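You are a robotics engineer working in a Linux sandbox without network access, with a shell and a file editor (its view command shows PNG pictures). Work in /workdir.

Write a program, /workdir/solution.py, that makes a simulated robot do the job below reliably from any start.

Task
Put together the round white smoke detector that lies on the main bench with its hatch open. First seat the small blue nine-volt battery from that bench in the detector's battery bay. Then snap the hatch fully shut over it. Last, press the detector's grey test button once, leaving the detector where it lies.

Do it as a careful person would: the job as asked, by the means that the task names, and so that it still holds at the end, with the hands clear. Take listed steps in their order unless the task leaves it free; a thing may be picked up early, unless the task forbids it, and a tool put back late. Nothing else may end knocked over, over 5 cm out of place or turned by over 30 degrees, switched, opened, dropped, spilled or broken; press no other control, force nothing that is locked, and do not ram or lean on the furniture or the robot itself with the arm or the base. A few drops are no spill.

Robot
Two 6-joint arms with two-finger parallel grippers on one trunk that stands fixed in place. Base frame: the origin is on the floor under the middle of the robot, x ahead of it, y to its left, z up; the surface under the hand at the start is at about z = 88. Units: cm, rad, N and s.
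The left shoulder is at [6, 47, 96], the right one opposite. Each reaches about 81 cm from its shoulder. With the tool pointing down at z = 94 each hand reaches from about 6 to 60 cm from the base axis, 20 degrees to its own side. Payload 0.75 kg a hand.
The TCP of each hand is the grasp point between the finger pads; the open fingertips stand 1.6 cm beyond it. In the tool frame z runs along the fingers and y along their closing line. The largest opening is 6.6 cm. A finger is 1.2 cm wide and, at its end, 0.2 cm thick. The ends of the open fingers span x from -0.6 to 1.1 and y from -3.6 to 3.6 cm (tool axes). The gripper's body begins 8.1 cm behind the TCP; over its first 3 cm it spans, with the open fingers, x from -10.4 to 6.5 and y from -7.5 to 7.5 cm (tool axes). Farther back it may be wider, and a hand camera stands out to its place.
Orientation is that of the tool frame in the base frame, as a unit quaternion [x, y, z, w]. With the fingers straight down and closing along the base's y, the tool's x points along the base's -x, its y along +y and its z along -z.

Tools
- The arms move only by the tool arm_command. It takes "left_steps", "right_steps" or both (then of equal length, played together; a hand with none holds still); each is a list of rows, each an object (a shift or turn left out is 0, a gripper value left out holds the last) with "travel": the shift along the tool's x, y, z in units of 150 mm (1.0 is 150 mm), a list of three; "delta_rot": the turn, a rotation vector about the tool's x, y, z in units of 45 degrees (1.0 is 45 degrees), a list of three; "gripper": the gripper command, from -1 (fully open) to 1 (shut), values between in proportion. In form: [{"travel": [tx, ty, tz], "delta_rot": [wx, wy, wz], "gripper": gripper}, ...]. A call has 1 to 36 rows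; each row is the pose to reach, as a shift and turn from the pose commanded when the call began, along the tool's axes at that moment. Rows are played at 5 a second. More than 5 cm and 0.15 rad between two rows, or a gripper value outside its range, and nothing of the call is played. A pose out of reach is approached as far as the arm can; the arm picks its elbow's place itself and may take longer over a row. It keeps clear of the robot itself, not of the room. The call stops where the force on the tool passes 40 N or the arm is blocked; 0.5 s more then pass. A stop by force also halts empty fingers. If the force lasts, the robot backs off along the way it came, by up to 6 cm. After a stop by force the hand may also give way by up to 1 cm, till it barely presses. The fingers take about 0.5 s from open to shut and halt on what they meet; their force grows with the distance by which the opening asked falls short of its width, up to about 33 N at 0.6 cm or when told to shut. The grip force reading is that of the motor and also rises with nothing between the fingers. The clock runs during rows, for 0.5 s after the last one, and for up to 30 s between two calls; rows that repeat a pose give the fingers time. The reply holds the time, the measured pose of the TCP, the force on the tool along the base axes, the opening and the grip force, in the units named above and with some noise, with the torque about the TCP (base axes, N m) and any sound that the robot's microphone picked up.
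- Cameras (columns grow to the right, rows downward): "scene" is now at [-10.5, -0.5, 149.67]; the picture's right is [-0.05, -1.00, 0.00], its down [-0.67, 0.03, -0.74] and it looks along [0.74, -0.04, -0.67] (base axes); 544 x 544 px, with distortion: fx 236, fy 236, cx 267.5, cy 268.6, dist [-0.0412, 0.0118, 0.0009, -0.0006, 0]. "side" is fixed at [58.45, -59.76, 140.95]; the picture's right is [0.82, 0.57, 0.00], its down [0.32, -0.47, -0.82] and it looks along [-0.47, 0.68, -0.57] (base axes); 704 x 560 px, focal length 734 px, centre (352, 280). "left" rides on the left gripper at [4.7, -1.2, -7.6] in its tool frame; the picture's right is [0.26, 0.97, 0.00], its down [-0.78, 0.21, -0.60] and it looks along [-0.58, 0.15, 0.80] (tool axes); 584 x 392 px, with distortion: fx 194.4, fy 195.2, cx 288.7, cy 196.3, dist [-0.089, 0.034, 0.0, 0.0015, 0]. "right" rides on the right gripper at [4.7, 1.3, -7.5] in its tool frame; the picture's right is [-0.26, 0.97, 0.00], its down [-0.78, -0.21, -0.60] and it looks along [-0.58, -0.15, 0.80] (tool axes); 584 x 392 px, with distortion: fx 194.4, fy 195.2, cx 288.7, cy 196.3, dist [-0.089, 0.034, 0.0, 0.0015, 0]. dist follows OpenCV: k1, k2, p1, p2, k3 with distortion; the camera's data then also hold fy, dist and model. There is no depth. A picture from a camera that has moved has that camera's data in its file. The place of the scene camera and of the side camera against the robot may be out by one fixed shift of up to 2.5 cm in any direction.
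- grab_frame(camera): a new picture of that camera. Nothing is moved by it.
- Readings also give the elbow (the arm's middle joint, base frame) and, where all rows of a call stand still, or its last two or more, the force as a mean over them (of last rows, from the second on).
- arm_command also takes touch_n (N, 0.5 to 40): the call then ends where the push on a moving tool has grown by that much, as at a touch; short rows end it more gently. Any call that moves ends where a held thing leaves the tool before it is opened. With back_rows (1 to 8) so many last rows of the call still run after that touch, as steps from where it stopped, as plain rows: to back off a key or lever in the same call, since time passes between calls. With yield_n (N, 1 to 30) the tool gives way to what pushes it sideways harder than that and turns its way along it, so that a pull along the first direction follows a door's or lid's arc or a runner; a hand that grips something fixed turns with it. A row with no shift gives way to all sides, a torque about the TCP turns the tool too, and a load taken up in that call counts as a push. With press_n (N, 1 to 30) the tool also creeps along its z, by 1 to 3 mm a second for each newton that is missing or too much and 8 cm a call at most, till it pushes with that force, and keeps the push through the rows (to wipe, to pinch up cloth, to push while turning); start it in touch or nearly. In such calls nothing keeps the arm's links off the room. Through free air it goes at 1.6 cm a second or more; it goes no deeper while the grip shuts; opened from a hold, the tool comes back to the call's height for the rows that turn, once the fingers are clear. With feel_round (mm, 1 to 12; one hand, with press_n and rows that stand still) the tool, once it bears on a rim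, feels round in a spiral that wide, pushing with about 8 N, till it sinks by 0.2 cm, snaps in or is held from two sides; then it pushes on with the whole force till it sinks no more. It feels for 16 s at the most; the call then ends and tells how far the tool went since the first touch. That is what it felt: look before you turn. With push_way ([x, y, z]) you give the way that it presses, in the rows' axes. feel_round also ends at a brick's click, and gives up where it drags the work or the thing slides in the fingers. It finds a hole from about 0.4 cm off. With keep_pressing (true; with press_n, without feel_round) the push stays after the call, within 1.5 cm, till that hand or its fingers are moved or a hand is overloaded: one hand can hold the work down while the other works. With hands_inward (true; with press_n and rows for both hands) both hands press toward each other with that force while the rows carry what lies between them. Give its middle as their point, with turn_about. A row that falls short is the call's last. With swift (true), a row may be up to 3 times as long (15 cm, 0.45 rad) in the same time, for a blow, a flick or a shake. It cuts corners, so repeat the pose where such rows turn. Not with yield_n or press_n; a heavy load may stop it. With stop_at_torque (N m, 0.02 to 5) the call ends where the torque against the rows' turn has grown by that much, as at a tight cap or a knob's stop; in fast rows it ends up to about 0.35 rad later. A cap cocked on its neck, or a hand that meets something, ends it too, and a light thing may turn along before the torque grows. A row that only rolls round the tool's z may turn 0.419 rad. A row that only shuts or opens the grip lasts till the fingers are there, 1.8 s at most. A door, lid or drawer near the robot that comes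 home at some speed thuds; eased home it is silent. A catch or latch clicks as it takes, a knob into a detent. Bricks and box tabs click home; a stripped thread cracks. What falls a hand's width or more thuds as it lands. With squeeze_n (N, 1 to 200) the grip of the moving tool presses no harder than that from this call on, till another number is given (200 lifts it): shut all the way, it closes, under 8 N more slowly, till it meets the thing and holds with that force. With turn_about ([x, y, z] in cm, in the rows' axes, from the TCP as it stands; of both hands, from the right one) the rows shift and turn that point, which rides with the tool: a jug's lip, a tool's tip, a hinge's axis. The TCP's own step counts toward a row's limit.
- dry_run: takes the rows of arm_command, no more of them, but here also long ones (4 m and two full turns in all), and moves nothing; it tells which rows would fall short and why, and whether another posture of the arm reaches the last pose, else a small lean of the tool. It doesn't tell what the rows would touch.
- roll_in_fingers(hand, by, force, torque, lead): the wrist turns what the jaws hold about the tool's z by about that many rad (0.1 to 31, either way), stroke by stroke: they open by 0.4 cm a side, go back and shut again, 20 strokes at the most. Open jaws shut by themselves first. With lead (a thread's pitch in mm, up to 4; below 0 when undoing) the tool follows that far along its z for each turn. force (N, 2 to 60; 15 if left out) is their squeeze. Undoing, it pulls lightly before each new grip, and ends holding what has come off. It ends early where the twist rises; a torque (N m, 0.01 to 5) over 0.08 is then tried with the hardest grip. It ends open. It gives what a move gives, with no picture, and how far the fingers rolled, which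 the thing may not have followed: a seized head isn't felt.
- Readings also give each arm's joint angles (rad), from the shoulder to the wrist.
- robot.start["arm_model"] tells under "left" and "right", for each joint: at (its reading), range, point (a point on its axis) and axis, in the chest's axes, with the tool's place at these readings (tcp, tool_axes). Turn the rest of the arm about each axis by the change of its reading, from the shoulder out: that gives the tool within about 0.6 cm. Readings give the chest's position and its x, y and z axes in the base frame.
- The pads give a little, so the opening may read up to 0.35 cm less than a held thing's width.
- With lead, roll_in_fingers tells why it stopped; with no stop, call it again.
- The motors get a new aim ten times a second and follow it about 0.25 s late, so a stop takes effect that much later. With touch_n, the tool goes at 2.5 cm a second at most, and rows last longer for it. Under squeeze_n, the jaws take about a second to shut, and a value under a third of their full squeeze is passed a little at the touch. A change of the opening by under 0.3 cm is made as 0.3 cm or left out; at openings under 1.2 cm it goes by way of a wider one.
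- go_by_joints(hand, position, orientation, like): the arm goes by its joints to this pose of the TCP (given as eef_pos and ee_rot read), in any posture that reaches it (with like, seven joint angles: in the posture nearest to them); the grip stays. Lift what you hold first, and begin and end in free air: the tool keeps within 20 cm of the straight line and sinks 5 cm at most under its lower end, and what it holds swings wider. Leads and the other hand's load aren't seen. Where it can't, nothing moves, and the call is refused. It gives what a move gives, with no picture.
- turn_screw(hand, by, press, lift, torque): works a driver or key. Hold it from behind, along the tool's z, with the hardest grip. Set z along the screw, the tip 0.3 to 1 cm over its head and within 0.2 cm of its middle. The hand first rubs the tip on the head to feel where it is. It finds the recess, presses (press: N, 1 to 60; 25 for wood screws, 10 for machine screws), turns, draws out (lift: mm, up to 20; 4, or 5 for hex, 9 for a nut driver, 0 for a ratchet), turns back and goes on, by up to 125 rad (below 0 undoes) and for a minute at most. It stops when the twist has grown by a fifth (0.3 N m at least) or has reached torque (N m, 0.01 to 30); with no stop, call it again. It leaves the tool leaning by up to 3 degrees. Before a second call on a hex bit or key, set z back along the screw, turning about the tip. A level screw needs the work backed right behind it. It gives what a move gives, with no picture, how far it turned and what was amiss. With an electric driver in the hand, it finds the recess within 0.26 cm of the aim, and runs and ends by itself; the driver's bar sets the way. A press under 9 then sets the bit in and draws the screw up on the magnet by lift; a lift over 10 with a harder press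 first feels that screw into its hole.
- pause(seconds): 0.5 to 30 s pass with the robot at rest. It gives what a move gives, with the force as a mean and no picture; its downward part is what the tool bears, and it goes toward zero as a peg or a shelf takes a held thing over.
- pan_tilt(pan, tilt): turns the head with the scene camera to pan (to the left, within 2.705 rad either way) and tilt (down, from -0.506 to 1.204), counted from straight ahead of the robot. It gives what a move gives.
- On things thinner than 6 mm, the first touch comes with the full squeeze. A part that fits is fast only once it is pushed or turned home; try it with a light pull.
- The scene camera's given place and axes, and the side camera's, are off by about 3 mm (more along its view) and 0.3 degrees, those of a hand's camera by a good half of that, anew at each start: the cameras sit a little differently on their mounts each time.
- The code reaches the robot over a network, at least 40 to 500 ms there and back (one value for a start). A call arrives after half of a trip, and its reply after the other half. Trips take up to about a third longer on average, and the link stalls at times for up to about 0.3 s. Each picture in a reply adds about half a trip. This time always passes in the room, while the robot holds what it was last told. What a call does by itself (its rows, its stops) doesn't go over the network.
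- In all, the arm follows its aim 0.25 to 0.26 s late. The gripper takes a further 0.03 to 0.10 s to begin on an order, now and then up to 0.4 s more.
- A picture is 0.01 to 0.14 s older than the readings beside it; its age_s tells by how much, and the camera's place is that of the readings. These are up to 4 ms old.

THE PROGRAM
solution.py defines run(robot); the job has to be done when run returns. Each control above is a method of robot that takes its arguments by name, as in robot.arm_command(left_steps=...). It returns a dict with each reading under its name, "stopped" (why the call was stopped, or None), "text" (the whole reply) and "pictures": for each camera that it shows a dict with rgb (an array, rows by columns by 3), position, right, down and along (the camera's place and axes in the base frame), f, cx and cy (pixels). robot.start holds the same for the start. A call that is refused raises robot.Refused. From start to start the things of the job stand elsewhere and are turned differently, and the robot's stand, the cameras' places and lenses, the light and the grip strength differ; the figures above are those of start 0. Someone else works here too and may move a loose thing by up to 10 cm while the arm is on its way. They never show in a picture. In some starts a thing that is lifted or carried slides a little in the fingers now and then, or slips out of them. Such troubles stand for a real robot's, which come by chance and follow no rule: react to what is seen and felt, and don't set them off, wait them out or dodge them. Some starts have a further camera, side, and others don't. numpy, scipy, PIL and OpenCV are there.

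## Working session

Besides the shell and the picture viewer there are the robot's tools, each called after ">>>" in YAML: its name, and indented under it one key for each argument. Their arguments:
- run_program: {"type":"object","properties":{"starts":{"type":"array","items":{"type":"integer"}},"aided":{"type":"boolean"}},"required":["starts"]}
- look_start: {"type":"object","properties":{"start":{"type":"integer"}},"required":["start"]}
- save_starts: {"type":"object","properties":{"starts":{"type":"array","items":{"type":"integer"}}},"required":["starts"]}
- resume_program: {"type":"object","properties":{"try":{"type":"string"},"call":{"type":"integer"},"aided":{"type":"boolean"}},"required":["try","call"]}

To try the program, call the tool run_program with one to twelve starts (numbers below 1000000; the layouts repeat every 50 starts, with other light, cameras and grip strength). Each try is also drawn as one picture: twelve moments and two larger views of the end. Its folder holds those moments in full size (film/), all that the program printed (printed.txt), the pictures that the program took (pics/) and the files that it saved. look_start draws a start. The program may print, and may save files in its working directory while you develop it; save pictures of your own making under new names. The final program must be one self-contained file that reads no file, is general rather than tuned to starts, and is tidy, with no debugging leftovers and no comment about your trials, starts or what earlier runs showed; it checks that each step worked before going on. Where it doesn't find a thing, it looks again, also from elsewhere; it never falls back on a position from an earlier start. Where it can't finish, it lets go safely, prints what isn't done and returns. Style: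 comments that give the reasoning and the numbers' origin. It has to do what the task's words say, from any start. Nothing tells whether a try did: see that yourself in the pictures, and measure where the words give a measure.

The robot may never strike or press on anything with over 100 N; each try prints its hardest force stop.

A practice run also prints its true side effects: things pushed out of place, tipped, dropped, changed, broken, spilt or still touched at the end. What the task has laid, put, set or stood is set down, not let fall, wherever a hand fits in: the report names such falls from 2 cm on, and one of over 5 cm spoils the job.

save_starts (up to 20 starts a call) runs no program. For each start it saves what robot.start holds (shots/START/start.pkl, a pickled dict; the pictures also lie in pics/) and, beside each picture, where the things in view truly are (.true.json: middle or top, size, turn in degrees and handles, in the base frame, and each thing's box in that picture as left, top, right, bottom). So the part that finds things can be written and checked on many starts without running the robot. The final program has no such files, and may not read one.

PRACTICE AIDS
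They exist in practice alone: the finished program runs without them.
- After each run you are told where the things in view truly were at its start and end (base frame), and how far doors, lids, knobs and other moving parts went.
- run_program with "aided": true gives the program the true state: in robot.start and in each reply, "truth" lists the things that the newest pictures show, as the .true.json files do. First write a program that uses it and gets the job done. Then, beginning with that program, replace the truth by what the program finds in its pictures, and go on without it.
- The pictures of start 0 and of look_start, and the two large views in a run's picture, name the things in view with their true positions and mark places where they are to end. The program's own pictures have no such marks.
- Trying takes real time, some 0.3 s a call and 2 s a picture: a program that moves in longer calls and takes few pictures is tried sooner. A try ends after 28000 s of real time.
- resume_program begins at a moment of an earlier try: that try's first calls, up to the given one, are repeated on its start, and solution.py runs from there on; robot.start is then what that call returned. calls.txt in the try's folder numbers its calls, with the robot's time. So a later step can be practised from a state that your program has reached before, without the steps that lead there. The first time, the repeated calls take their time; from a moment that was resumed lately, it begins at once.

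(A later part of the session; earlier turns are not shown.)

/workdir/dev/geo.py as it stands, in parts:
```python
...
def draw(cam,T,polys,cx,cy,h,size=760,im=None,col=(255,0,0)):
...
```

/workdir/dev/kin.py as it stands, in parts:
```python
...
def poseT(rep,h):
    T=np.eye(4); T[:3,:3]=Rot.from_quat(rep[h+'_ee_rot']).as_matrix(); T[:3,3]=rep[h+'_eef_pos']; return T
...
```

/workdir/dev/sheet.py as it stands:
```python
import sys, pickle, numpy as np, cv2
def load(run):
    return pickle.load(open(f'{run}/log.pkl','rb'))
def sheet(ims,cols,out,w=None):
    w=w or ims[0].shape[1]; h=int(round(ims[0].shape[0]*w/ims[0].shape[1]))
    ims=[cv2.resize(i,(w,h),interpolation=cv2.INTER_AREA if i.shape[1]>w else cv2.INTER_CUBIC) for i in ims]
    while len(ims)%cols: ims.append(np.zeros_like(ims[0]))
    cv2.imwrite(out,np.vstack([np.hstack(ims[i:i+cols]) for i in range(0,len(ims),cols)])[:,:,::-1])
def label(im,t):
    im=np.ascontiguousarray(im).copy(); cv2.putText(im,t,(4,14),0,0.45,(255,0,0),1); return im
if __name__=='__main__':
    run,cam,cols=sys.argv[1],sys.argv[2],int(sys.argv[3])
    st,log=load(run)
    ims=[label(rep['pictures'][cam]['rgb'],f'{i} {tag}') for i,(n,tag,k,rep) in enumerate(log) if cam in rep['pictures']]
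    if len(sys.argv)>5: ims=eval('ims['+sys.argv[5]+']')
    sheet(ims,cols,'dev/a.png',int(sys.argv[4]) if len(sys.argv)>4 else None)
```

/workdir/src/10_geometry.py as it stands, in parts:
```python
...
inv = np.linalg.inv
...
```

```bash
cd /workdir; head -27 runs/007_start14/printed.txt | cut -c1-190; python3 dev/sheet.py runs/007_start14 left 4 480 "0:16"
```

```text
#3 high bat [34.3, -13.9, 88.8] -110.0 0 det [40.0, 10.0, 89.8] -90.0 hatch 105.0 spr -0.0 tip [ 25.89  30.17 106.06] F [7.2, -7.4, 5.8] gap 6.6 6.6
#5 mid bat [34.3, -13.9, 88.8] -110.0 0 det [40.0, 10.0, 89.8] -90.0 hatch 105.0 spr -0.0 tip [ 25.87  30.2  106.05] F [7.3, -6.3, 3.1] gap 6.6 5.01
#7 low bat [34.3, -13.9, 88.8] -110.0 0 det [40.0, 10.0, 89.8] -90.0 hatch 105.0 spr -0.0 tip [ 25.86  30.22 106.04] F [5.8, -6.0, 3.2] gap 6.6 5.01
#9 at bat [34.3, -13.9, 88.8] -110.0 0 det [40.0, 10.0, 89.8] -90.0 hatch 105.0 spr -0.0 tip [ 25.85  30.26 106.06] F [5.3, -5.4, 3.3] gap 6.6 5.01
#11 shut bat [34.6, -14.0, 88.9] -107.0 1 det [40.0, 10.0, 89.8] -90.0 hatch 105.0 spr -0.0 tip [ 25.84  30.27 106.06] F [5.2, -4.4, 1.8] gap 6.6 2.5
#13 lifted bat [34.6, -14.0, 90.5] -107.0 1 det [40.0, 10.0, 89.8] -90.0 hatch 105.0 spr -0.0 tip [ 25.84  30.28 106.06] F [4.2, -4.5, 1.8] gap 6.6 2.5
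#15 carried bat [32.2, -0.3, 91.5] -63.0 1 det [40.0, 10.0, 89.8] -90.0 hatch 105.0 spr -0.0 tip [ 25.83  30.29 106.07] F [3.7, -3.9, 0.6] gap 6.6 2.5
#19 put bat [32.3, 0.3, 88.8] -63.0 0 det [40.0, 10.0, 89.8] -90.0 hatch 105.0 spr -0.0 tip [ 25.82  30.31 106.09] F [4.7, -3.9, 2.1] gap 6.6 4.49
#22 high bat [32.3, 0.3, 88.8] -63.0 0 det [40.0, 10.0, 89.8] -90.0 hatch 105.0 spr -0.0 tip [ 32.54   0.1  100.13] F [-7.3, 12.3, -2.9] gap 6.6 4.49
#24 mid bat [32.3, 0.3, 88.8] -63.0 0 det [40.0, 10.0, 89.8] -90.0 hatch 105.0 spr -0.0 tip [32.46 -0.1  92.14] F [1.8, -3.0, 6.8] gap 4.5 4.49
#26 low bat [32.3, 0.3, 88.8] -63.0 0 det [40.0, 10.0, 89.8] -90.0 hatch 105.0 spr -0.0 tip [32.12  0.35 89.15] F [1.3, -5.0, 6.1] gap 4.5 4.49
#28 at bat [32.3, 0.3, 88.8] -63.0 0 det [40.0, 10.0, 89.8] -90.0 hatch 105.0 spr -0.0 tip [32.34  0.4  88.75] F [5.3, -10.6, 3.5] gap 4.5 4.49
#29  bat [32.3, 0.3, 88.8] -63.0 0 det [40.0, 10.0, 89.8] -90.0 hatch 105.0 spr -0.0 tip [32.34  0.4  88.75] F [5.3, -10.6, 3.5] gap 4.5 4.49
#31 shut bat [32.7, 0.4, 88.9] -65.0 0 det [40.0, 10.0, 89.8] -90.0 hatch 105.0 spr -0.0 tip [32.31  0.45 88.66] F [3.4, -7.0, 2.5] gap 2.5 4.49
#33 lifted bat [32.5, 0.5, 92.4] -66.0 1 det [40.0, 10.0, 89.8] -90.0 hatch 105.0 spr -0.0 tip [32.14  0.67 92.15] F [-0.3, 1.9, -10.6] gap 2.5 4.49
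#34 a bat [32.5, 0.5, 92.4] -66.0 1 det [40.0, 10.0, 89.8] -90.0 hatch 105.0 spr -0.0 tip [32.14  0.67 92.15] F [-0.3, 1.9, -10.6] gap 2.5 4.49
#36 b bat [35.2, 9.3, 93.5] -90.0 1 det [40.0, 10.0, 89.8] -90.0 hatch 105.0 spr -0.0 tip [35.12  9.59 93.22] F [12.0, -14.3, -0.9] gap 2.5 4.49
#38 c bat [36.8, 9.7, 93.5] -90.0 1 det [40.0, 10.0, 89.8] -90.0 hatch 105.0 spr -0.0 tip [36.71  9.97 93.2 ] F [-13.1, 11.0, -4.3] gap 2.5 4.49
#40 d bat [37.9, 9.7, 93.3] -90.0 2 det [40.0, 10.0, 89.8] -90.0 hatch 105.0 spr -0.0 tip [37.8   9.92 92.97] F [-13.6, 11.6, -3.4] gap 2.5 4.49
#42 e bat [38.0, 9.6, 92.9] -89.0 1 det [40.2, 10.0, 89.8] -91.0 hatch 105.0 spr -0.0 tip [37.94  9.82 92.63] F [3.1, -1.8, 6.1] gap 2.5 4.49
#44  bat [37.9, 9.6, 92.6] -91.0 1 det [40.2, 10.0, 89.8] -92.0 hatch 105.0 spr -0.0 tip [37.8   9.86 92.27] F [-13.1, 11.3, -3.0] gap 2.5 4.49
#45 f bat [37.9, 9.6, 92.6] -91.0 1 det [40.2, 10.0, 89.8] -92.0 hatch 105.0 spr -0.0 tip [37.8   9.86 92.27] F [-13.1, 11.3, -3.0] gap 2.5 4.49
#47 g bat [38.0, 9.5, 92.3] -90.0 1 det [40.3, 10.1, 89.8] -93.0 hatch 105.0 spr -0.0 tip [37.98  9.79 92.  ] F [2.3, -3.0, 5.7] gap 2.5 4.49
#49 h bat [38.1, 9.5, 92.2] -90.0 2 det [40.4, 10.0, 89.8] -93.0 hatch 105.0 spr -0.0 tip [38.02  9.73 91.92] F [7.7, -7.8, 14.6] gap 2.5 4.49
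#51 i bat [38.1, 9.4, 92.2] -89.0 2 det [40.4, 10.0, 89.8] -93.0 hatch 105.0 spr -0.0 tip [38.06  9.69 91.91] F [7.8, -6.8, 18.0] gap 2.5 4.49
#52  bat [38.1, 9.4, 92.2] -89.0 2 det [40.4, 10.0, 89.8] -93.0 hatch 105.0 spr -0.0 tip [38.06  9.69 91.91] F [7.8, -6.8, 18.0] gap 2.5 4.49
#54 released bat [38.4, 9.6, 92.2] -90.0 6 det [41.2, 10.1, 89.8] -97.0 hatch 105.0 spr -0.0 tip [38.06  9.67 91.92] F [0.4, -0.2, 0.7] gap 3.29 4.49
```

View /workdir/dev/a.png

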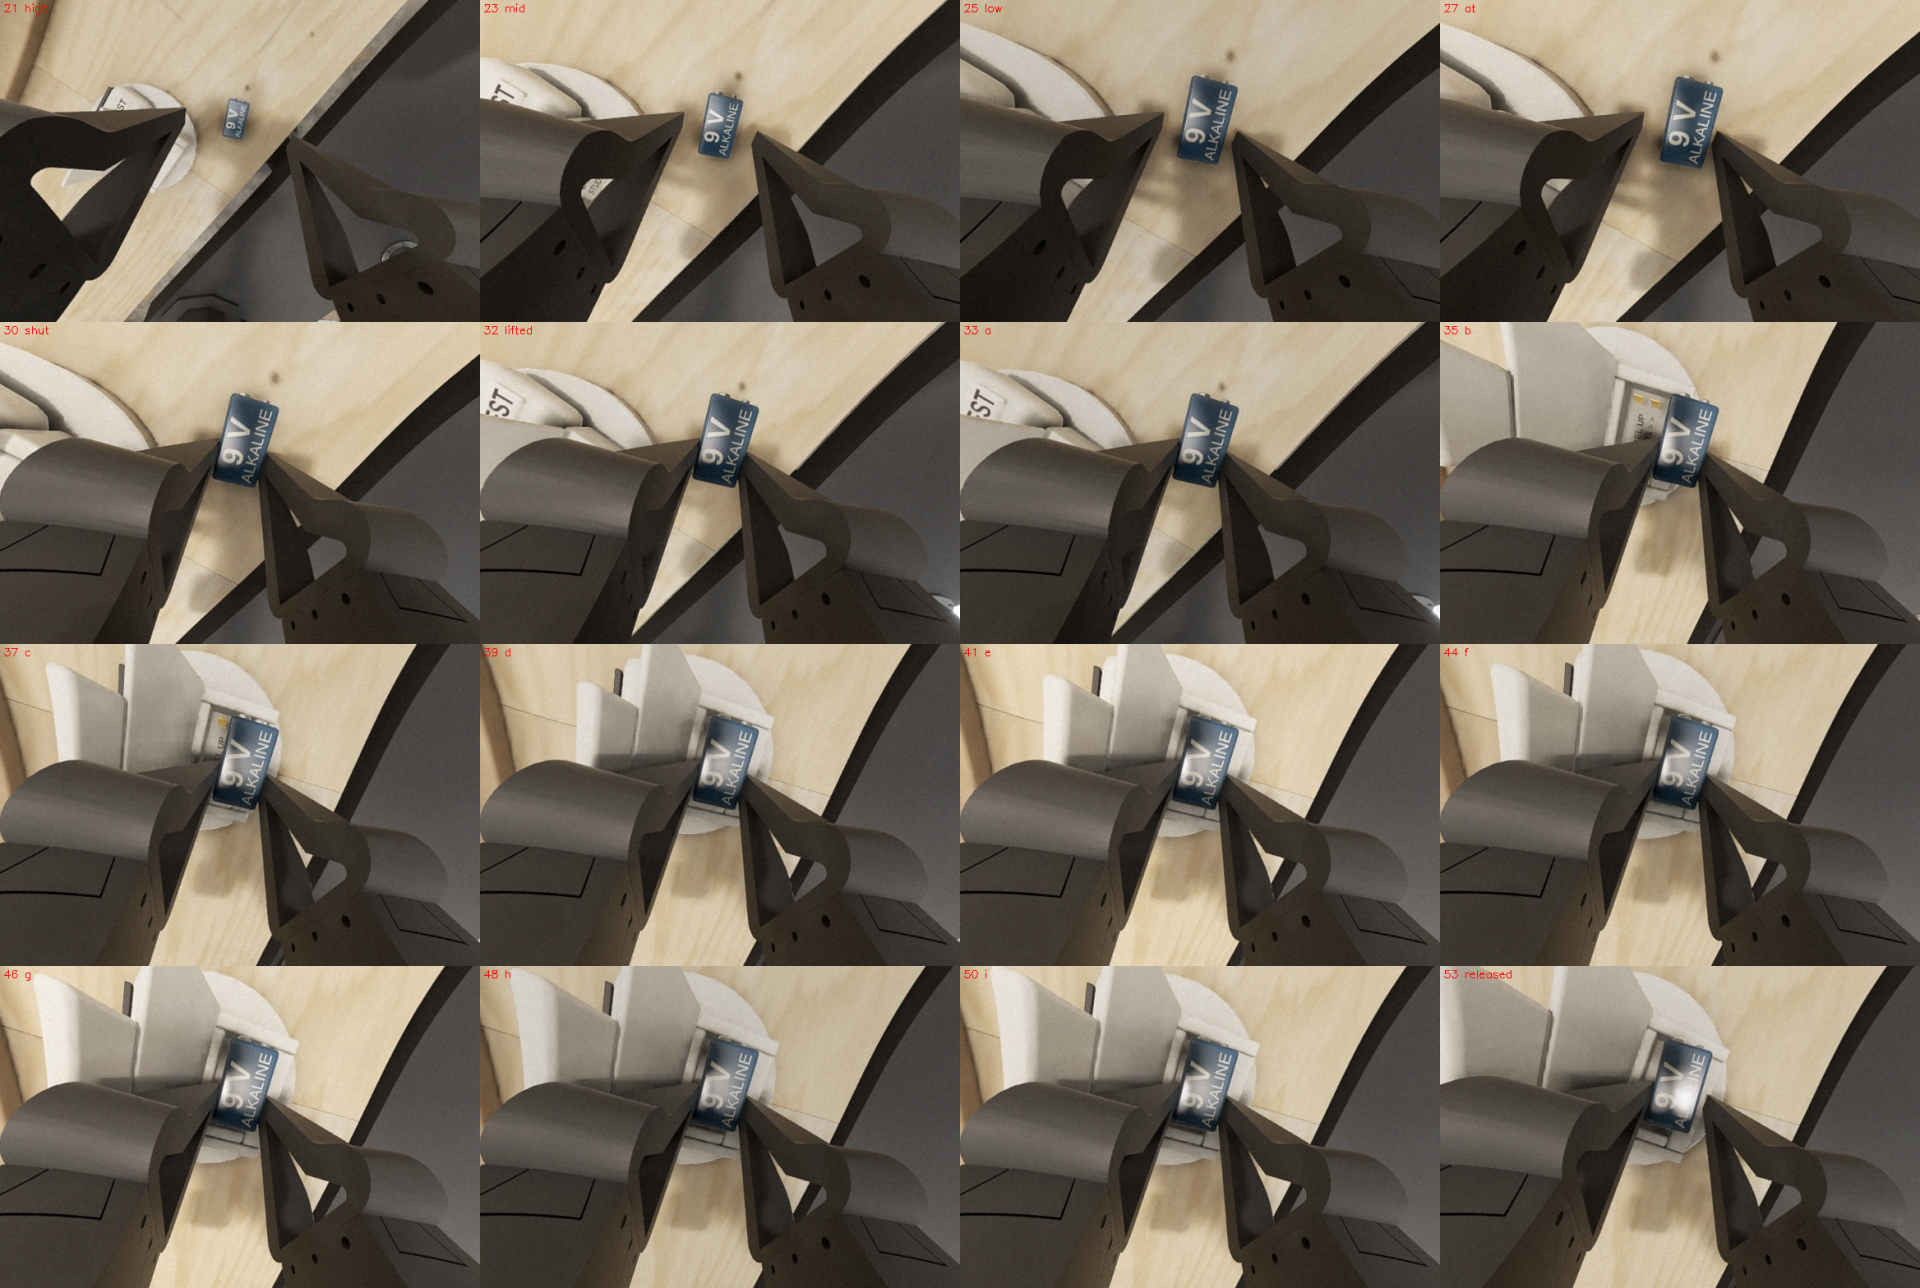

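```bash
cd /workdir; python3 - <<'E'
import sys; sys.path.insert(0,'dev')
from sheet import *; from geo import *; from kin import poseT
st,log=load('runs/007_start14')
cam=Cam(log[51][3]['pictures']['side']); c=cam.px(ap(inv(cam.T),[39,11,97])).astype(int)
ims=[draw(Cam(log[i][3]['pictures']['side']),np.eye(4),[],c[0],c[1],90) for i in (43,51)]
ims+=[draw(Cam(log[i][3]['pictures']['left']),np.eye(4),[],190,150,170) for i in (41,48)]
sheet(ims,2,'dev/a.png')
E
```

```text
(no output)
```

View /workdir/dev/a.png

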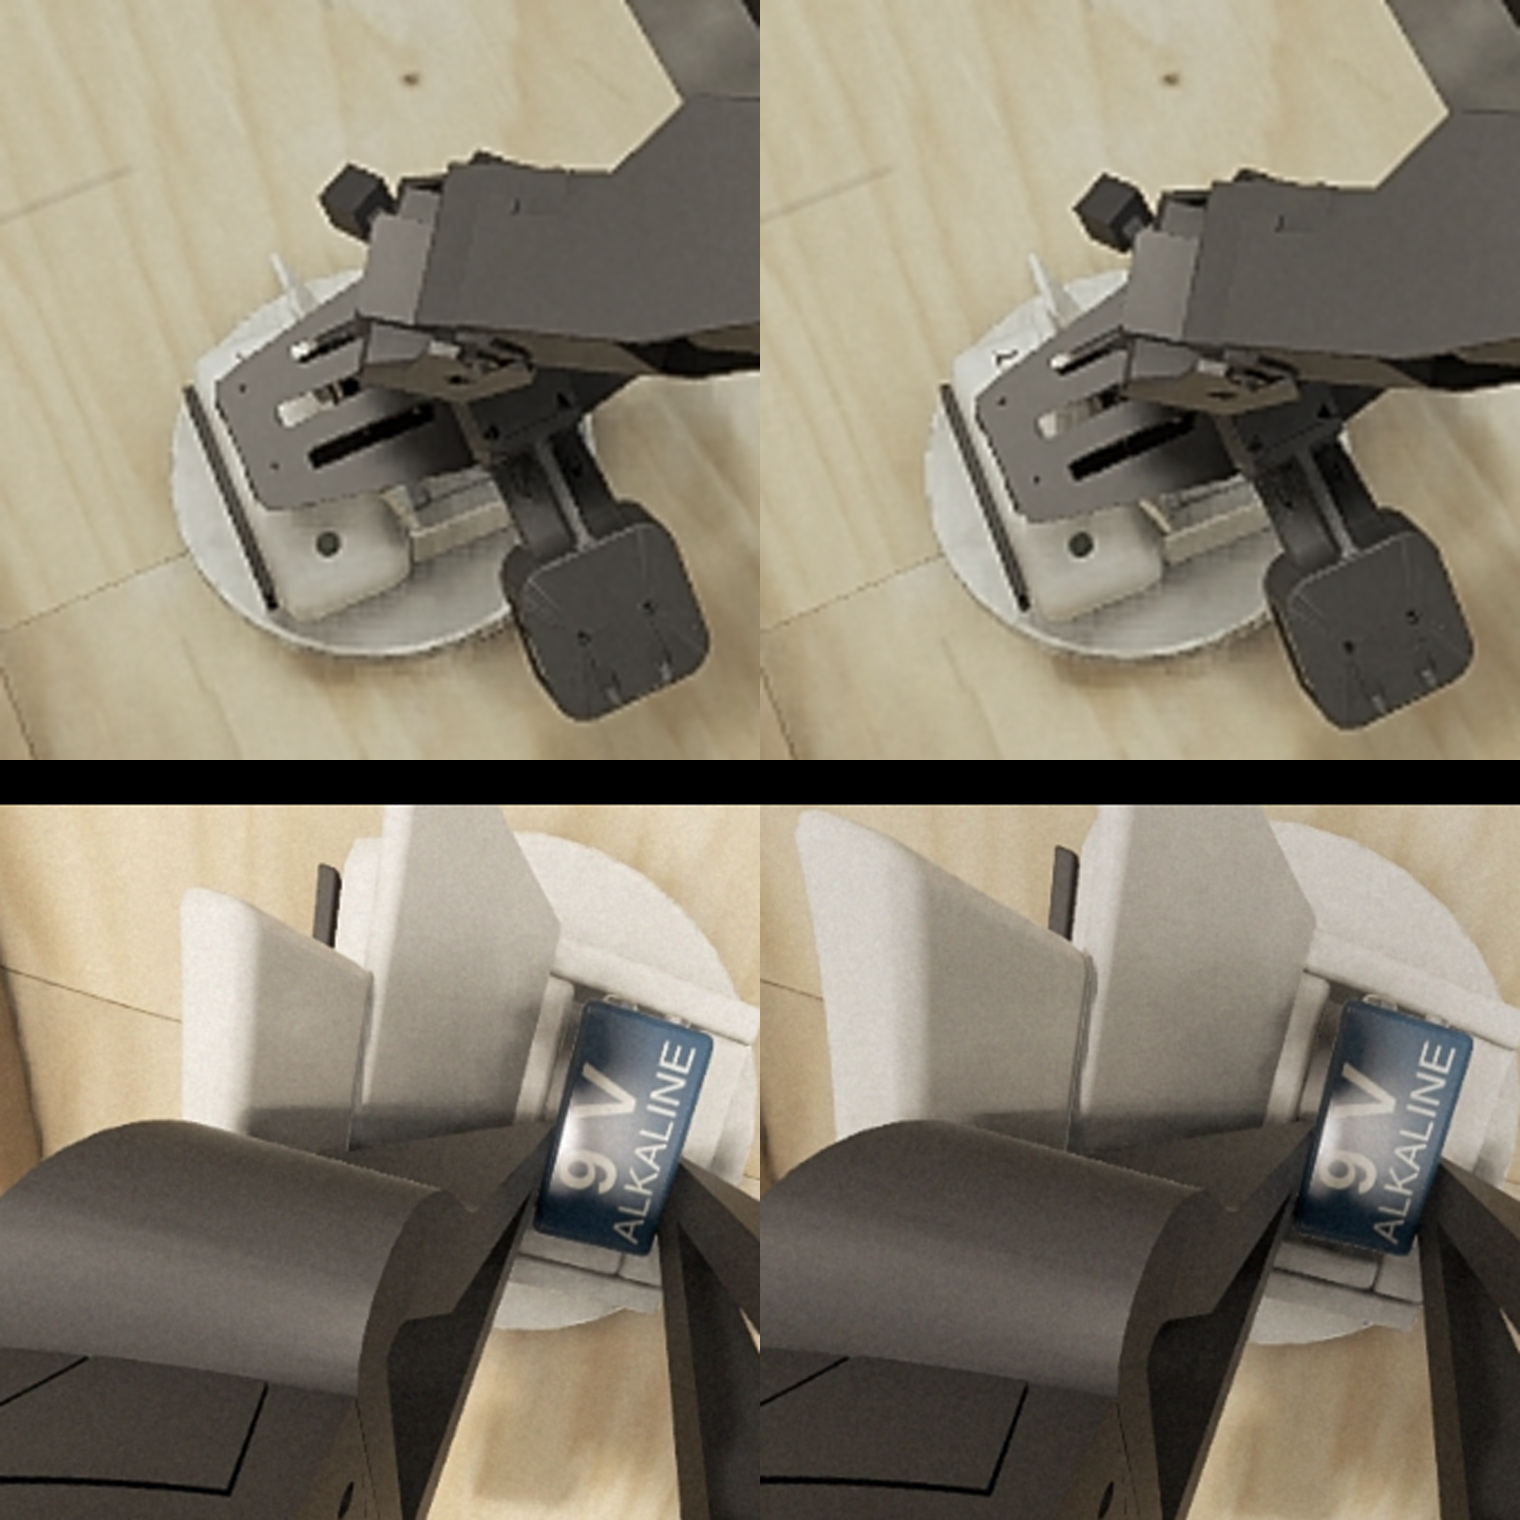

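```bash
cd /workdir; python3 - <<'E'
import sys; sys.path.insert(0,'dev')
from sheet import *; from geo import *; from kin import poseT
from scipy.optimize import least_squares
np.set_printoptions(precision=2,suppress=True,linewidth=200)
st,log=load('runs/004_start1')
cam=Cam(log[4][3]['pictures']['left']); Ttc=inv(poseT(log[3-1][3],'left'))@cam.T
print(log[2][3]['left_finger_gap'],log[5][3]['left_finger_gap'])
s=584/704
def tri(side,a,b):
    a=np.array([a[0],a[1]-560])*s; b=np.array([b[0]-704,b[1]-560])*s
    f=lambda P: np.r_[cam.px(ap(inv(Ttc),P+[0,side*1.32,0]))-a,cam.px(ap(inv(Ttc),P))-b]
    o=least_squares(f,np.array([1,0,-2.])); return o.x,np.abs(o.fun).max().round(1)
for n,side,a,b in [('tipA',-1,(321,762),(1061,771)),('tipA',1,(384,781),(1061,771)),('knee in',-1,(245,808),(1064,826)),('knee out',-1,(100,758),(935,786)),('knee out2',-1,(15,860),(878,880)),('knee in',1,(480,866),(1128,846)),('knee out',1,(597,880),(1228,866)),('knee out2',1,(642,965),(1268,940)),('base',1,(410,1065),(1065,1065)),('hole',1,(503,1028),(1124,1018)),('kneefoot',-1,(218,925),(1040,948))]:
    print(n,side,*tri(side,a,b))
# battery label
st,log=load('runs/007_start14')
cam=Cam(log[25][3]['pictures']['left'])
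sheet([draw(cam,np.eye(4),[],303,143,70),draw(Cam(log[8][3]['pictures']['right']),np.eye(4),[],290,160,70)],2,'dev/a.png')
E
```

```text
2.58 0.0
tipA -1 [ 0.54  0.1  -0.21] 0.3
tipA 1 [-0.54  0.45  1.52] 1.5
knee in -1 [ 2.76 -0.67 -5.5 ] 2.0
knee out -1 [ 2.97 -2.15 -5.47] 0.2
knee out2 -1 [ 2.17 -2.5  -6.17] 0.0
knee in 1 [ 1.59  1.   -4.53] 4.3
knee out 1 [ 2.69  1.72 -5.57] 0.3
knee out2 1 [ 1.94  2.55 -6.23] 4.8
base 1 [-3.66  1.22 -7.06] 0.7
hole 1 [ 0.74  0.74 -6.89] 2.0
kneefoot -1 [ 1.76 -0.69 -6.41] 3.2
```

View /workdir/dev/a.png

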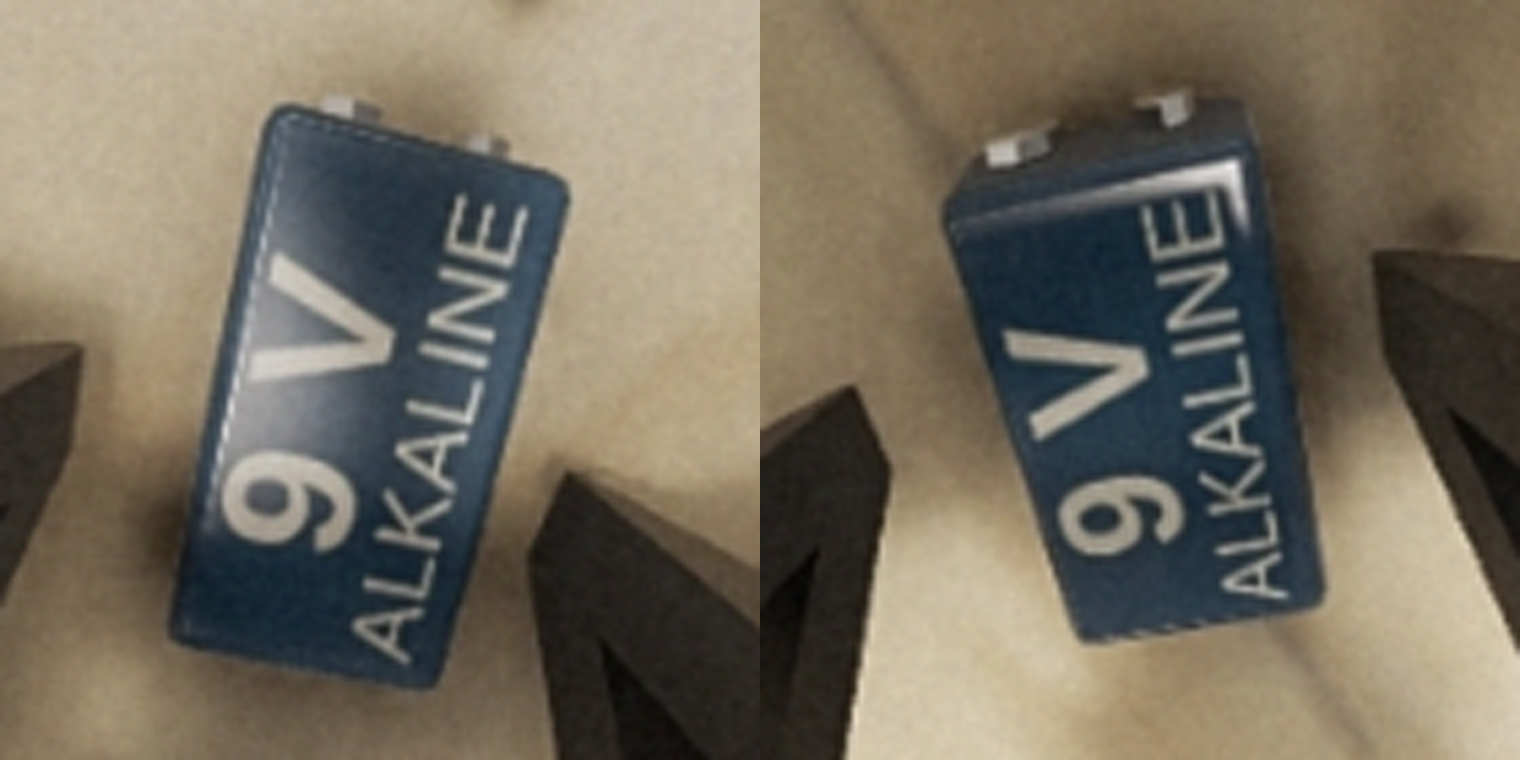

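```bash
cd /workdir && ls && cat src/10_geometry.py && cat src/30_arm.py
```

```text
dev
pics
runs
shots
solution.py
src
start0
import cv2
import numpy as np
from scipy.spatial.transform import Rotation as Rot

inv = np.linalg.inv
norm = np.linalg.norm
UP = np.array([0.0, 0.0, 1.0])


class Trouble(Exception):
    """A step did not work out; the text says what was seen or felt."""


# ---------------------------------------------------------------------------
# Poses are 4 x 4 matrices, in cm.
# ---------------------------------------------------------------------------

def pose(position=(0, 0, 0), rotvec=(0, 0, 0)):
    T = np.eye(4)
    T[:3, :3] = Rot.from_rotvec(rotvec).as_matrix()
    T[:3, 3] = position
    return T


def flat(x, y, z, yaw=0.0):
    """A level pose."""
    return pose((x, y, z), (0, 0, yaw))


def shifted(T, by):
    return pose(by) @ T


def apply(T, points):
    return np.asarray(points, float) @ T[:3, :3].T + T[:3, 3]


def rotvec_of(T):
    return Rot.from_matrix(T[:3, :3]).as_rotvec()


def yaw_of(T):
    return np.arctan2(T[1, 0], T[0, 0])


def lean_of(T):
    """Degrees between a pose's z and the vertical."""
    return np.degrees(np.arccos(np.clip(T[2, 2], -1, 1)))


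def levelled(T, z):
    return flat(T[0, 3], T[1, 3], z, yaw_of(T))


def unit(v):
    return v / np.maximum(norm(v, axis=-1, keepdims=True), 1e-9)


def wrapped(angle):
    return (angle + np.pi) % (2 * np.pi) - np.pi


# ---------------------------------------------------------------------------
# The arms
# ---------------------------------------------------------------------------

OPEN = 6.6                            # largest finger opening
TIP = np.array([0.5, 0.0, 1.6])       # middle of the fingertips' end edges, tool frame
JOINTS = [0, 1, 3, 4, 5, 6]           # the third of the seven readings is no joint
WRIST = 20.0                          # from the TCP back to the wrist's centre

# Friction makes a joint stand still till its command is this far ahead (rad), and the
# servos yield this much to a torque (rad per N m); both from sweeps of each joint.
PLAY = np.array([2.0, 17.0, 7.0, 2.0, 4.0, 2.5]) * 1e-3
YIELD = np.array([4.0, 6.7, 3.2, 0.0, 7.0, 0.0]) * 1e-3
IDLE_TORQUE = np.array([0.0, 0.73, 0.0, 0.0, 0.0, 0.0])


def pointing(tip, yaw, tilt=0.0, roll=0.0):
    """The tool's pose with its fingertips at tip and its x (the camera's side) towards yaw.

    With tilt the fingers lean towards that side, which lengthens the reach that way
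    and brings the camera over the fingertips; roll leans them across it.
    """
    T = flat(*tip, yaw) @ pose(rotvec=(np.pi, 0, 0))
    return T @ pose(rotvec=(0, tilt, 0)) @ pose(rotvec=(roll, 0, 0)) @ pose(-TIP)


class Arm:
    """Kinematics and moves of one arm. Poses are 'as read' from the motors."""

    def __init__(self, link, name):
        self.link, self.name = link, name
        start = link.reading
        model = start['arm_model'][name]
        chest = np.eye(4)
        chest[:3, :3] = np.transpose(start['chest axes'])
        chest[:3, 3] = start['chest position']
        self.zero = np.array(model['at'])[JOINTS]
        self.limits = np.array(model['range'])[JOINTS].T
        self.points = apply(chest, np.array(model['point'])[JOINTS])
        self.axes = unit(np.array(model['axis'])[JOINTS] @ chest[:3, :3].T)
        self.tool = chest @ pose(model['tcp'], Rot.from_matrix(np.transpose(model['tool_axes'])).as_rotvec())
        self.shoulder = self.points[1]
        self.length = norm(self.points[2] - self.shoulder) + norm(self.points[4] - self.points[2])
        self.lead = np.zeros(6)       # how far each joint's command is ahead of the joint

    def get(self, key):
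        return self.link.reading[f'{self.name}_{key}']

    def pose(self):
        return pose(self.get('eef_pos'), Rot.from_quat(self.get('ee_rot')).as_rotvec())

    def joints(self):
        # The tool's pose is read more finely than the joint angles are.
        return self.solve(self.pose(), np.array(self.get('joint angles'))[JOINTS])

    def forward(self, q):
        """The tool's pose and the Jacobian at joint angles q."""
        T, axes, points = np.eye(4), [], []
        turns = Rot.from_rotvec(self.axes * (q - self.zero)[:, None]).as_matrix()
        for axis, point, R in zip(self.axes, self.points, turns):
            axes.append(T[:3, :3] @ axis)
            points.append(apply(T, point))
            link = np.eye(4)
            link[:3, :3], link[:3, 3] = R, point - R @ point
            T = T @ link
        T = T @ self.tool
        return T, np.vstack([np.cross(axes, T[:3, 3] - points).T, np.transpose(axes)])

    def solve(self, T, q):
        """Joint angles near q that bring the tool to T, or as near as they can."""
        weight = np.array([1, 1, 1, WRIST, WRIST, WRIST])
        for _ in range(40):
            at, jacobian = self.forward(q)
            error = np.r_[T[:3, 3] - at[:3, 3], rotvec_of(T @ inv(at))] * weight
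            if norm(error) < 2e-3:
                break
            A = jacobian * weight[:, None]
            step = np.linalg.solve(A.T @ A + 0.3 * np.eye(6), A.T @ error)
            q = q + step * min(1.0, 0.5 / np.abs(step).max())
            q[:5] = np.clip(q[:5], *self.limits[:, :5])
        return q

    def posture(self, T):
        """The elbow-up joint angles for T, with the wrist's roll inside its range."""
        q = self.solve(T, self.zero)
        q[5] = wrapped(q[5])
        return q

    def slack(self, T):
        """How many cm the arm could still stretch at T."""
        return self.length - norm(T[:3, 3] - WRIST * T[:3, 2] - self.shoulder)

    def feel_lead(self):
        """Each joint's lead from the force reading, which is that of the motors' torques."""
        T, jacobian = self.forward(self.joints())
        jacobian[:3] += np.cross(jacobian[3:].T, -WRIST * T[:3, 2]).T
        torque = jacobian.T @ np.r_[np.array(self.get('ft_force')) / 100, self.get('ft_torque')]
        return (IDLE_TORQUE - torque) * YIELD

    def line(self, target, speed):
        """Joint angles, row by row, along a straight line of the TCP to target."""
        here, q0 = self.pose(), self.joints()
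        near = norm(rotvec_of(inv(here) @ target)) < 0.5
        q1 = self.solve(target, q0) if near else self.posture(target)
        q1[5] = np.clip(q1[5], *self.limits[:, 5])
        end = self.forward(q1)[0][:3, 3]
        # Five rows a second, of which none may turn by more than 0.15 rad.
        turn = abs((q1 - q0)[5]) + np.abs(q1 - q0)[[0, 3]].sum() + abs((q1 - q0)[[1, 2, 4]].sum())
        count = int(np.ceil(max(norm(end - here[:3, 3]) * 5 / speed, turn / 0.11, 1)))
        path = [q0]
        for s in np.arange(1, count + 1) / count:
            q = q0 + s * (q1 - q0)
            T = self.forward(q)[0]
            T[:3, 3] = here[:3, 3] + s * (end - here[:3, 3])
            path.append(self.solve(T, q))
        return path

    def follow(self, path, gap=None, **options):
        """Play a joint path, with each command leading its joint by the joint's play."""
        for first in range(0, len(path) - 1, 34):
            part = path[first:first + 35]
            origin = inv(self.forward(self.joints() + self.lead)[0])
            lead, rows = self.lead, []
            for before, q in zip(part, part[1:]):
                lead = np.where(np.abs(q - before) > 5e-4, PLAY * np.sign(q - before), lead)
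                rows.append(self.row(origin @ self.forward(q + lead)[0], gap))
            reply = self.link.call('arm_command', **{f'{self.name}_steps': rows + rows[-1:]}, **options)
            if reply['stopped'] or any('out of reach' in key for key in reply):
                self.lead = self.feel_lead()
                break
            self.lead = np.clip(part[-1] + lead - self.joints(), -PLAY, PLAY)
        return reply

    @staticmethod
    def row(step, gap=None):
        row = {'travel': (step[:3, 3] / 15).tolist(),
               'delta_rot': (rotvec_of(step) / (np.pi / 4)).tolist()}
        if gap is not None:
            row['gripper'] = float(np.clip(1 - 2 * gap / OPEN, -1, 1))
        return row

    def move(self, target, speed=12.0, gap=None, **options):
        return self.follow(self.line(target, speed), gap, **options)

    def shift(self, by, speed=6.0, **options):
        return self.move(shifted(self.pose(), by), speed, **options)

    def grip(self, gap, **options):
        rows = [self.row(np.eye(4), gap)] * 3
        return self.link.call('arm_command', **{f'{self.name}_steps': rows}, **options)


class Link:
    """The robot, with its latest readings."""

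    def __init__(self, robot):
        self.robot, self.reading = robot, robot.start

    def call(self, name, **arguments):
        reply = getattr(self.robot, name)(**arguments)
        if 'clock' in reply:
            self.reading = reply
        return reply
```

```bash
cd /workdir && cat dev/logger.py dev/sheet.py dev/geo.py && sed -n '/^def run/,$p' solution.py && ls runs
```

```text
import pickle
class Logged:
    def __init__(s, robot):
        s.r=robot; s.start=robot.start; s.Refused=robot.Refused; s.log=[]; s.tag=''
    def __getattr__(s,name):
        def f(**k):
            rep=getattr(s.r,name)(**k); s.log.append((name,s.tag,k,rep))
            extra={a:b for a,b in rep.items() if not a.startswith(('left_','right_','chest','head')) and a not in ('text','clock','truth','pictures','taken') and 'joints allow' not in a and b}
            if extra: print('   #%d'%len(s.log),extra)
            return rep
        return f
    def save(s): pickle.dump((s.start,s.log),open('log.pkl','wb'))
def truth(rep): return {x['name']:x for x in rep['truth']}
np.set_printoptions(precision=2,suppress=True,linewidth=200)
import sys, pickle, numpy as np, cv2
def load(run):
    return pickle.load(open(f'{run}/log.pkl','rb'))
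def sheet(ims,cols,out,w=None):
    w=w or ims[0].shape[1]; h=int(round(ims[0].shape[0]*w/ims[0].shape[1]))
    ims=[cv2.resize(i,(w,h),interpolation=cv2.INTER_AREA if i.shape[1]>w else cv2.INTER_CUBIC) for i in ims]
    while len(ims)%cols: ims.append(np.zeros_like(ims[0]))
    cv2.imwrite(out,np.vstack([np.hstack(ims[i:i+cols]) for i in range(0,len(ims),cols)])[:,:,::-1])
def label(im,t):
    im=np.ascontiguousarray(im).copy(); cv2.putText(im,t,(4,14),0,0.45,(255,0,0),1); return im
if __name__=='__main__':
    run,cam,cols=sys.argv[1],sys.argv[2],int(sys.argv[3])
    st,log=load(run)
    ims=[label(rep['pictures'][cam]['rgb'],f'{i} {tag}') for i,(n,tag,k,rep) in enumerate(log) if cam in rep['pictures']]
    if len(sys.argv)>5: ims=eval('ims['+sys.argv[5]+']')
    sheet(ims,cols,'dev/a.png',int(sys.argv[4]) if len(sys.argv)>4 else None)
import numpy as np, cv2
from scipy.spatial.transform import Rotation as Rot
class Cam:
    def __init__(s,p):
        s.rgb=p['rgb']; s.K=np.array([[p['f'],0,p['cx']],[0,p.get('fy',p['f']),p['cy']],[0,0,1.]])
        s.d=np.array(p.get('dist',np.zeros(5)),float)
        R=np.column_stack([p['right'],p['down'],p['along']]); u,_,v=np.linalg.svd(R)
        s.T=np.eye(4); s.T[:3,:3]=u@v; s.T[:3,3]=p['position']
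    def px(s,P):
        P=np.asarray(P,float); z=np.maximum(P[...,2],1e-3); x=P[...,0]/z; y=P[...,1]/z; r=x*x+y*y; k1,k2,p1,p2,k3=s.d
        g=1+r*(k1+r*(k2+r*k3))
        return np.stack([s.K[0,0]*(x*g+2*p1*x*y+p2*(r+2*x*x))+s.K[0,2], s.K[1,1]*(y*g+p1*(r+2*y*y)+2*p2*x*y)+s.K[1,2]],-1)
    def ray(s,uv):
        n=cv2.undistortPointsIter(np.asarray(uv,float).reshape(-1,1,2),s.K,s.d,None,None,(3,50,1e-9)).reshape(-1,2)
        return np.column_stack([n,np.ones(len(n))])
def T6(v):
    T=np.eye(4); T[:3,:3]=Rot.from_rotvec(v[3:6]).as_matrix(); T[:3,3]=v[:3]; return T
def V6(T): return np.r_[T[:3,3],Rot.from_matrix(T[:3,:3]).as_rotvec()]
def ap(T,P): return np.asarray(P,float)@T[:3,:3].T+T[:3,3]
inv=np.linalg.inv
def flat(x,y,z,yaw): return T6([x,y,z,0,0,np.radians(yaw)])
def rect(cam,Tco,z,x0,x1,y0,y1,s):
    X,Y=np.meshgrid(np.arange(x0,x1,1/s),np.arange(y1,y0,-1/s))
    uv=cam.px(ap(Tco,np.stack([X,Y,np.full_like(X,z)],-1))).astype(np.float32)
    return cv2.remap(cam.rgb,uv[...,0],uv[...,1],cv2.INTER_CUBIC)
def draw(cam,T,polys,cx,cy,h,size=760,im=None,col=(255,0,0)):
    s=size/(2*h)
    if im is None:
        p=cv2.copyMakeBorder(cam.rgb,400,400,400,400,0)
        im=cv2.resize(p[cy-h+400:cy+h+400,cx-h+400:cx+h+400],(size,size),interpolation=cv2.INTER_CUBIC)
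    for P in polys:
        P=np.asarray(P,float)
        if len(P)>1: P=np.vstack([np.linspace(a,b,8) for a,b in zip(P[:-1],P[1:])])
        uv=(cam.px(ap(T,P))-[cx-h,cy-h]+.5)*s-.5
        if len(P)==1: cv2.circle(im,tuple(np.round(uv[0]).astype(int)),2,col,-1)
        else: cv2.polylines(im,[np.round(np.clip(uv,-1e4,1e4)*16).astype(np.int32)],False,col,1,cv2.LINE_AA,4)
    return im
def R4(x0,x1,y0,y1,z): return [(x0,y0,z),(x1,y0,z),(x1,y1,z),(x0,y1,z),(x0,y0,z)]
def circ(x,y,z,r,n=24): return [(x+r*np.cos(a),y+r*np.sin(a),z) for a in np.linspace(0,2*np.pi,n+1)]
def H(x,l,n,a=105):
    a=np.radians(a); return [x,0.3-l*np.cos(a)+n*np.sin(a),3.7+l*np.sin(a)+n*np.cos(a)]
def run(robot):
    rb=Logged(robot); L=Link(rb); A={h:Arm(L,h) for h in ('left','right')}; l,r=A['left'],A['right']; D=np.radians
    T=truth(robot.start)
    def pic(c,tag=''):
        rb.tag=tag; rep=L.call('grab_frame',camera=c); rb.tag=''; T.update(truth(rep))
        b=T['nine-volt battery']; d=T['smoke detector']
        print('#%d'%len(rb.log),tag,'bat',b['centre'],b['yaw'],b['tilt'],'det',d['centre'],d['yaw'],'hatch',T['battery hatch']['now'],'spr',T['battery contact springs']['now'],'tip',apply(l.pose(),TIP),'F',l.get('ft_force'),'gap',l.get('finger_gap'),r.get('finger_gap'))
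        return np.array(b['centre']),D(b['yaw'])
    try:
        b=np.array(T['nine-volt battery']['centre']); y=D(T['nine-volt battery']['yaw']); det=np.array(T['smoke detector']['centre'])
        l.move(pointing((26,30,106),np.pi))
        g=y if np.cos(y-np.pi)>-.3 else y+np.pi
        r.move(pointing(b+[0,0,11],g)); b,y=pic('right','high')
        r.move(pointing(b+[0,0,5],g),gap=5); pic('right','mid')
        r.move(pointing(b+[0,0,2],g),6); pic('right','low')
        r.move(pointing(b+[0,0,-.1],g),4); pic('right','at')
        r.grip(0); pic('right','shut')
        r.shift([0,0,2]); pic('right','lifted')
        s=np.r_[det[:2]+[-8,-10],b[2]]; g2=g-y+D(-65)
        r.move(pointing(s+[0,0,2],g2)); pic('right','carried')
        r.move(pointing(s+[0,0,-.1],g2),3); r.grip(4.5); r.shift([0,0,12]); b,y=pic('right','put')
        r.move(pointing((26,-32,106),np.pi))
        t=D(20)
        l.move(pointing(b+[0,0,12],y,t)); pic('left','high')
        l.move(pointing(b+[0,0,4],y,t),gap=4.5); pic('left','mid')
        l.move(pointing(b+[0,0,1.5],y,t),5); pic('left','low')
        l.move(pointing(b+[0,0,.2],y,t),3); pic('left','at'); pic('side')
        l.grip(0); pic('left','shut')
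        l.shift([0,0,4.8]); b,y=pic('left','lifted')
        bay=np.array(T['detector battery bay']['top'])+[0,-.3,0]
        def to(p,tag,speed=4):
            b,y=pic('left',tag)
            l.move(flat(*p,D(-90))@inv(flat(*b,y))@l.pose(),speed)
        to(bay+[-2.5,0,4.4],'a',8); to(bay+[-1,0,4.2],'b'); to(bay+[0,0,4],'c'); to(bay+[0,0,3.6],'d'); to(bay+[0,0,3.5],'e'); pic('side')
        to(bay+[0,0,3.1],'f'); to(bay+[0,0,2.8],'g'); to(bay+[0,0,2.5],'h'); pic('left','i'); pic('side')
        l.grip(3.3); pic('left','released'); l.shift([0,0,3]); pic('left','up')
        l.grip(0); pic('left','shut')
        l.move(pointing(bay+[0,-1,4],D(-90),t)); pic('left','over')
        for i in range(9):
            l.shift([0,0,-.4],3); pic('left','push')
        l.shift([0,0,4]); l.grip(3.3); pic('left','after')
    finally:
        rb.save()
003_start14
004_start1
005_start2
005_start3
005_start7
006_start2
006_start7
007_start14
```

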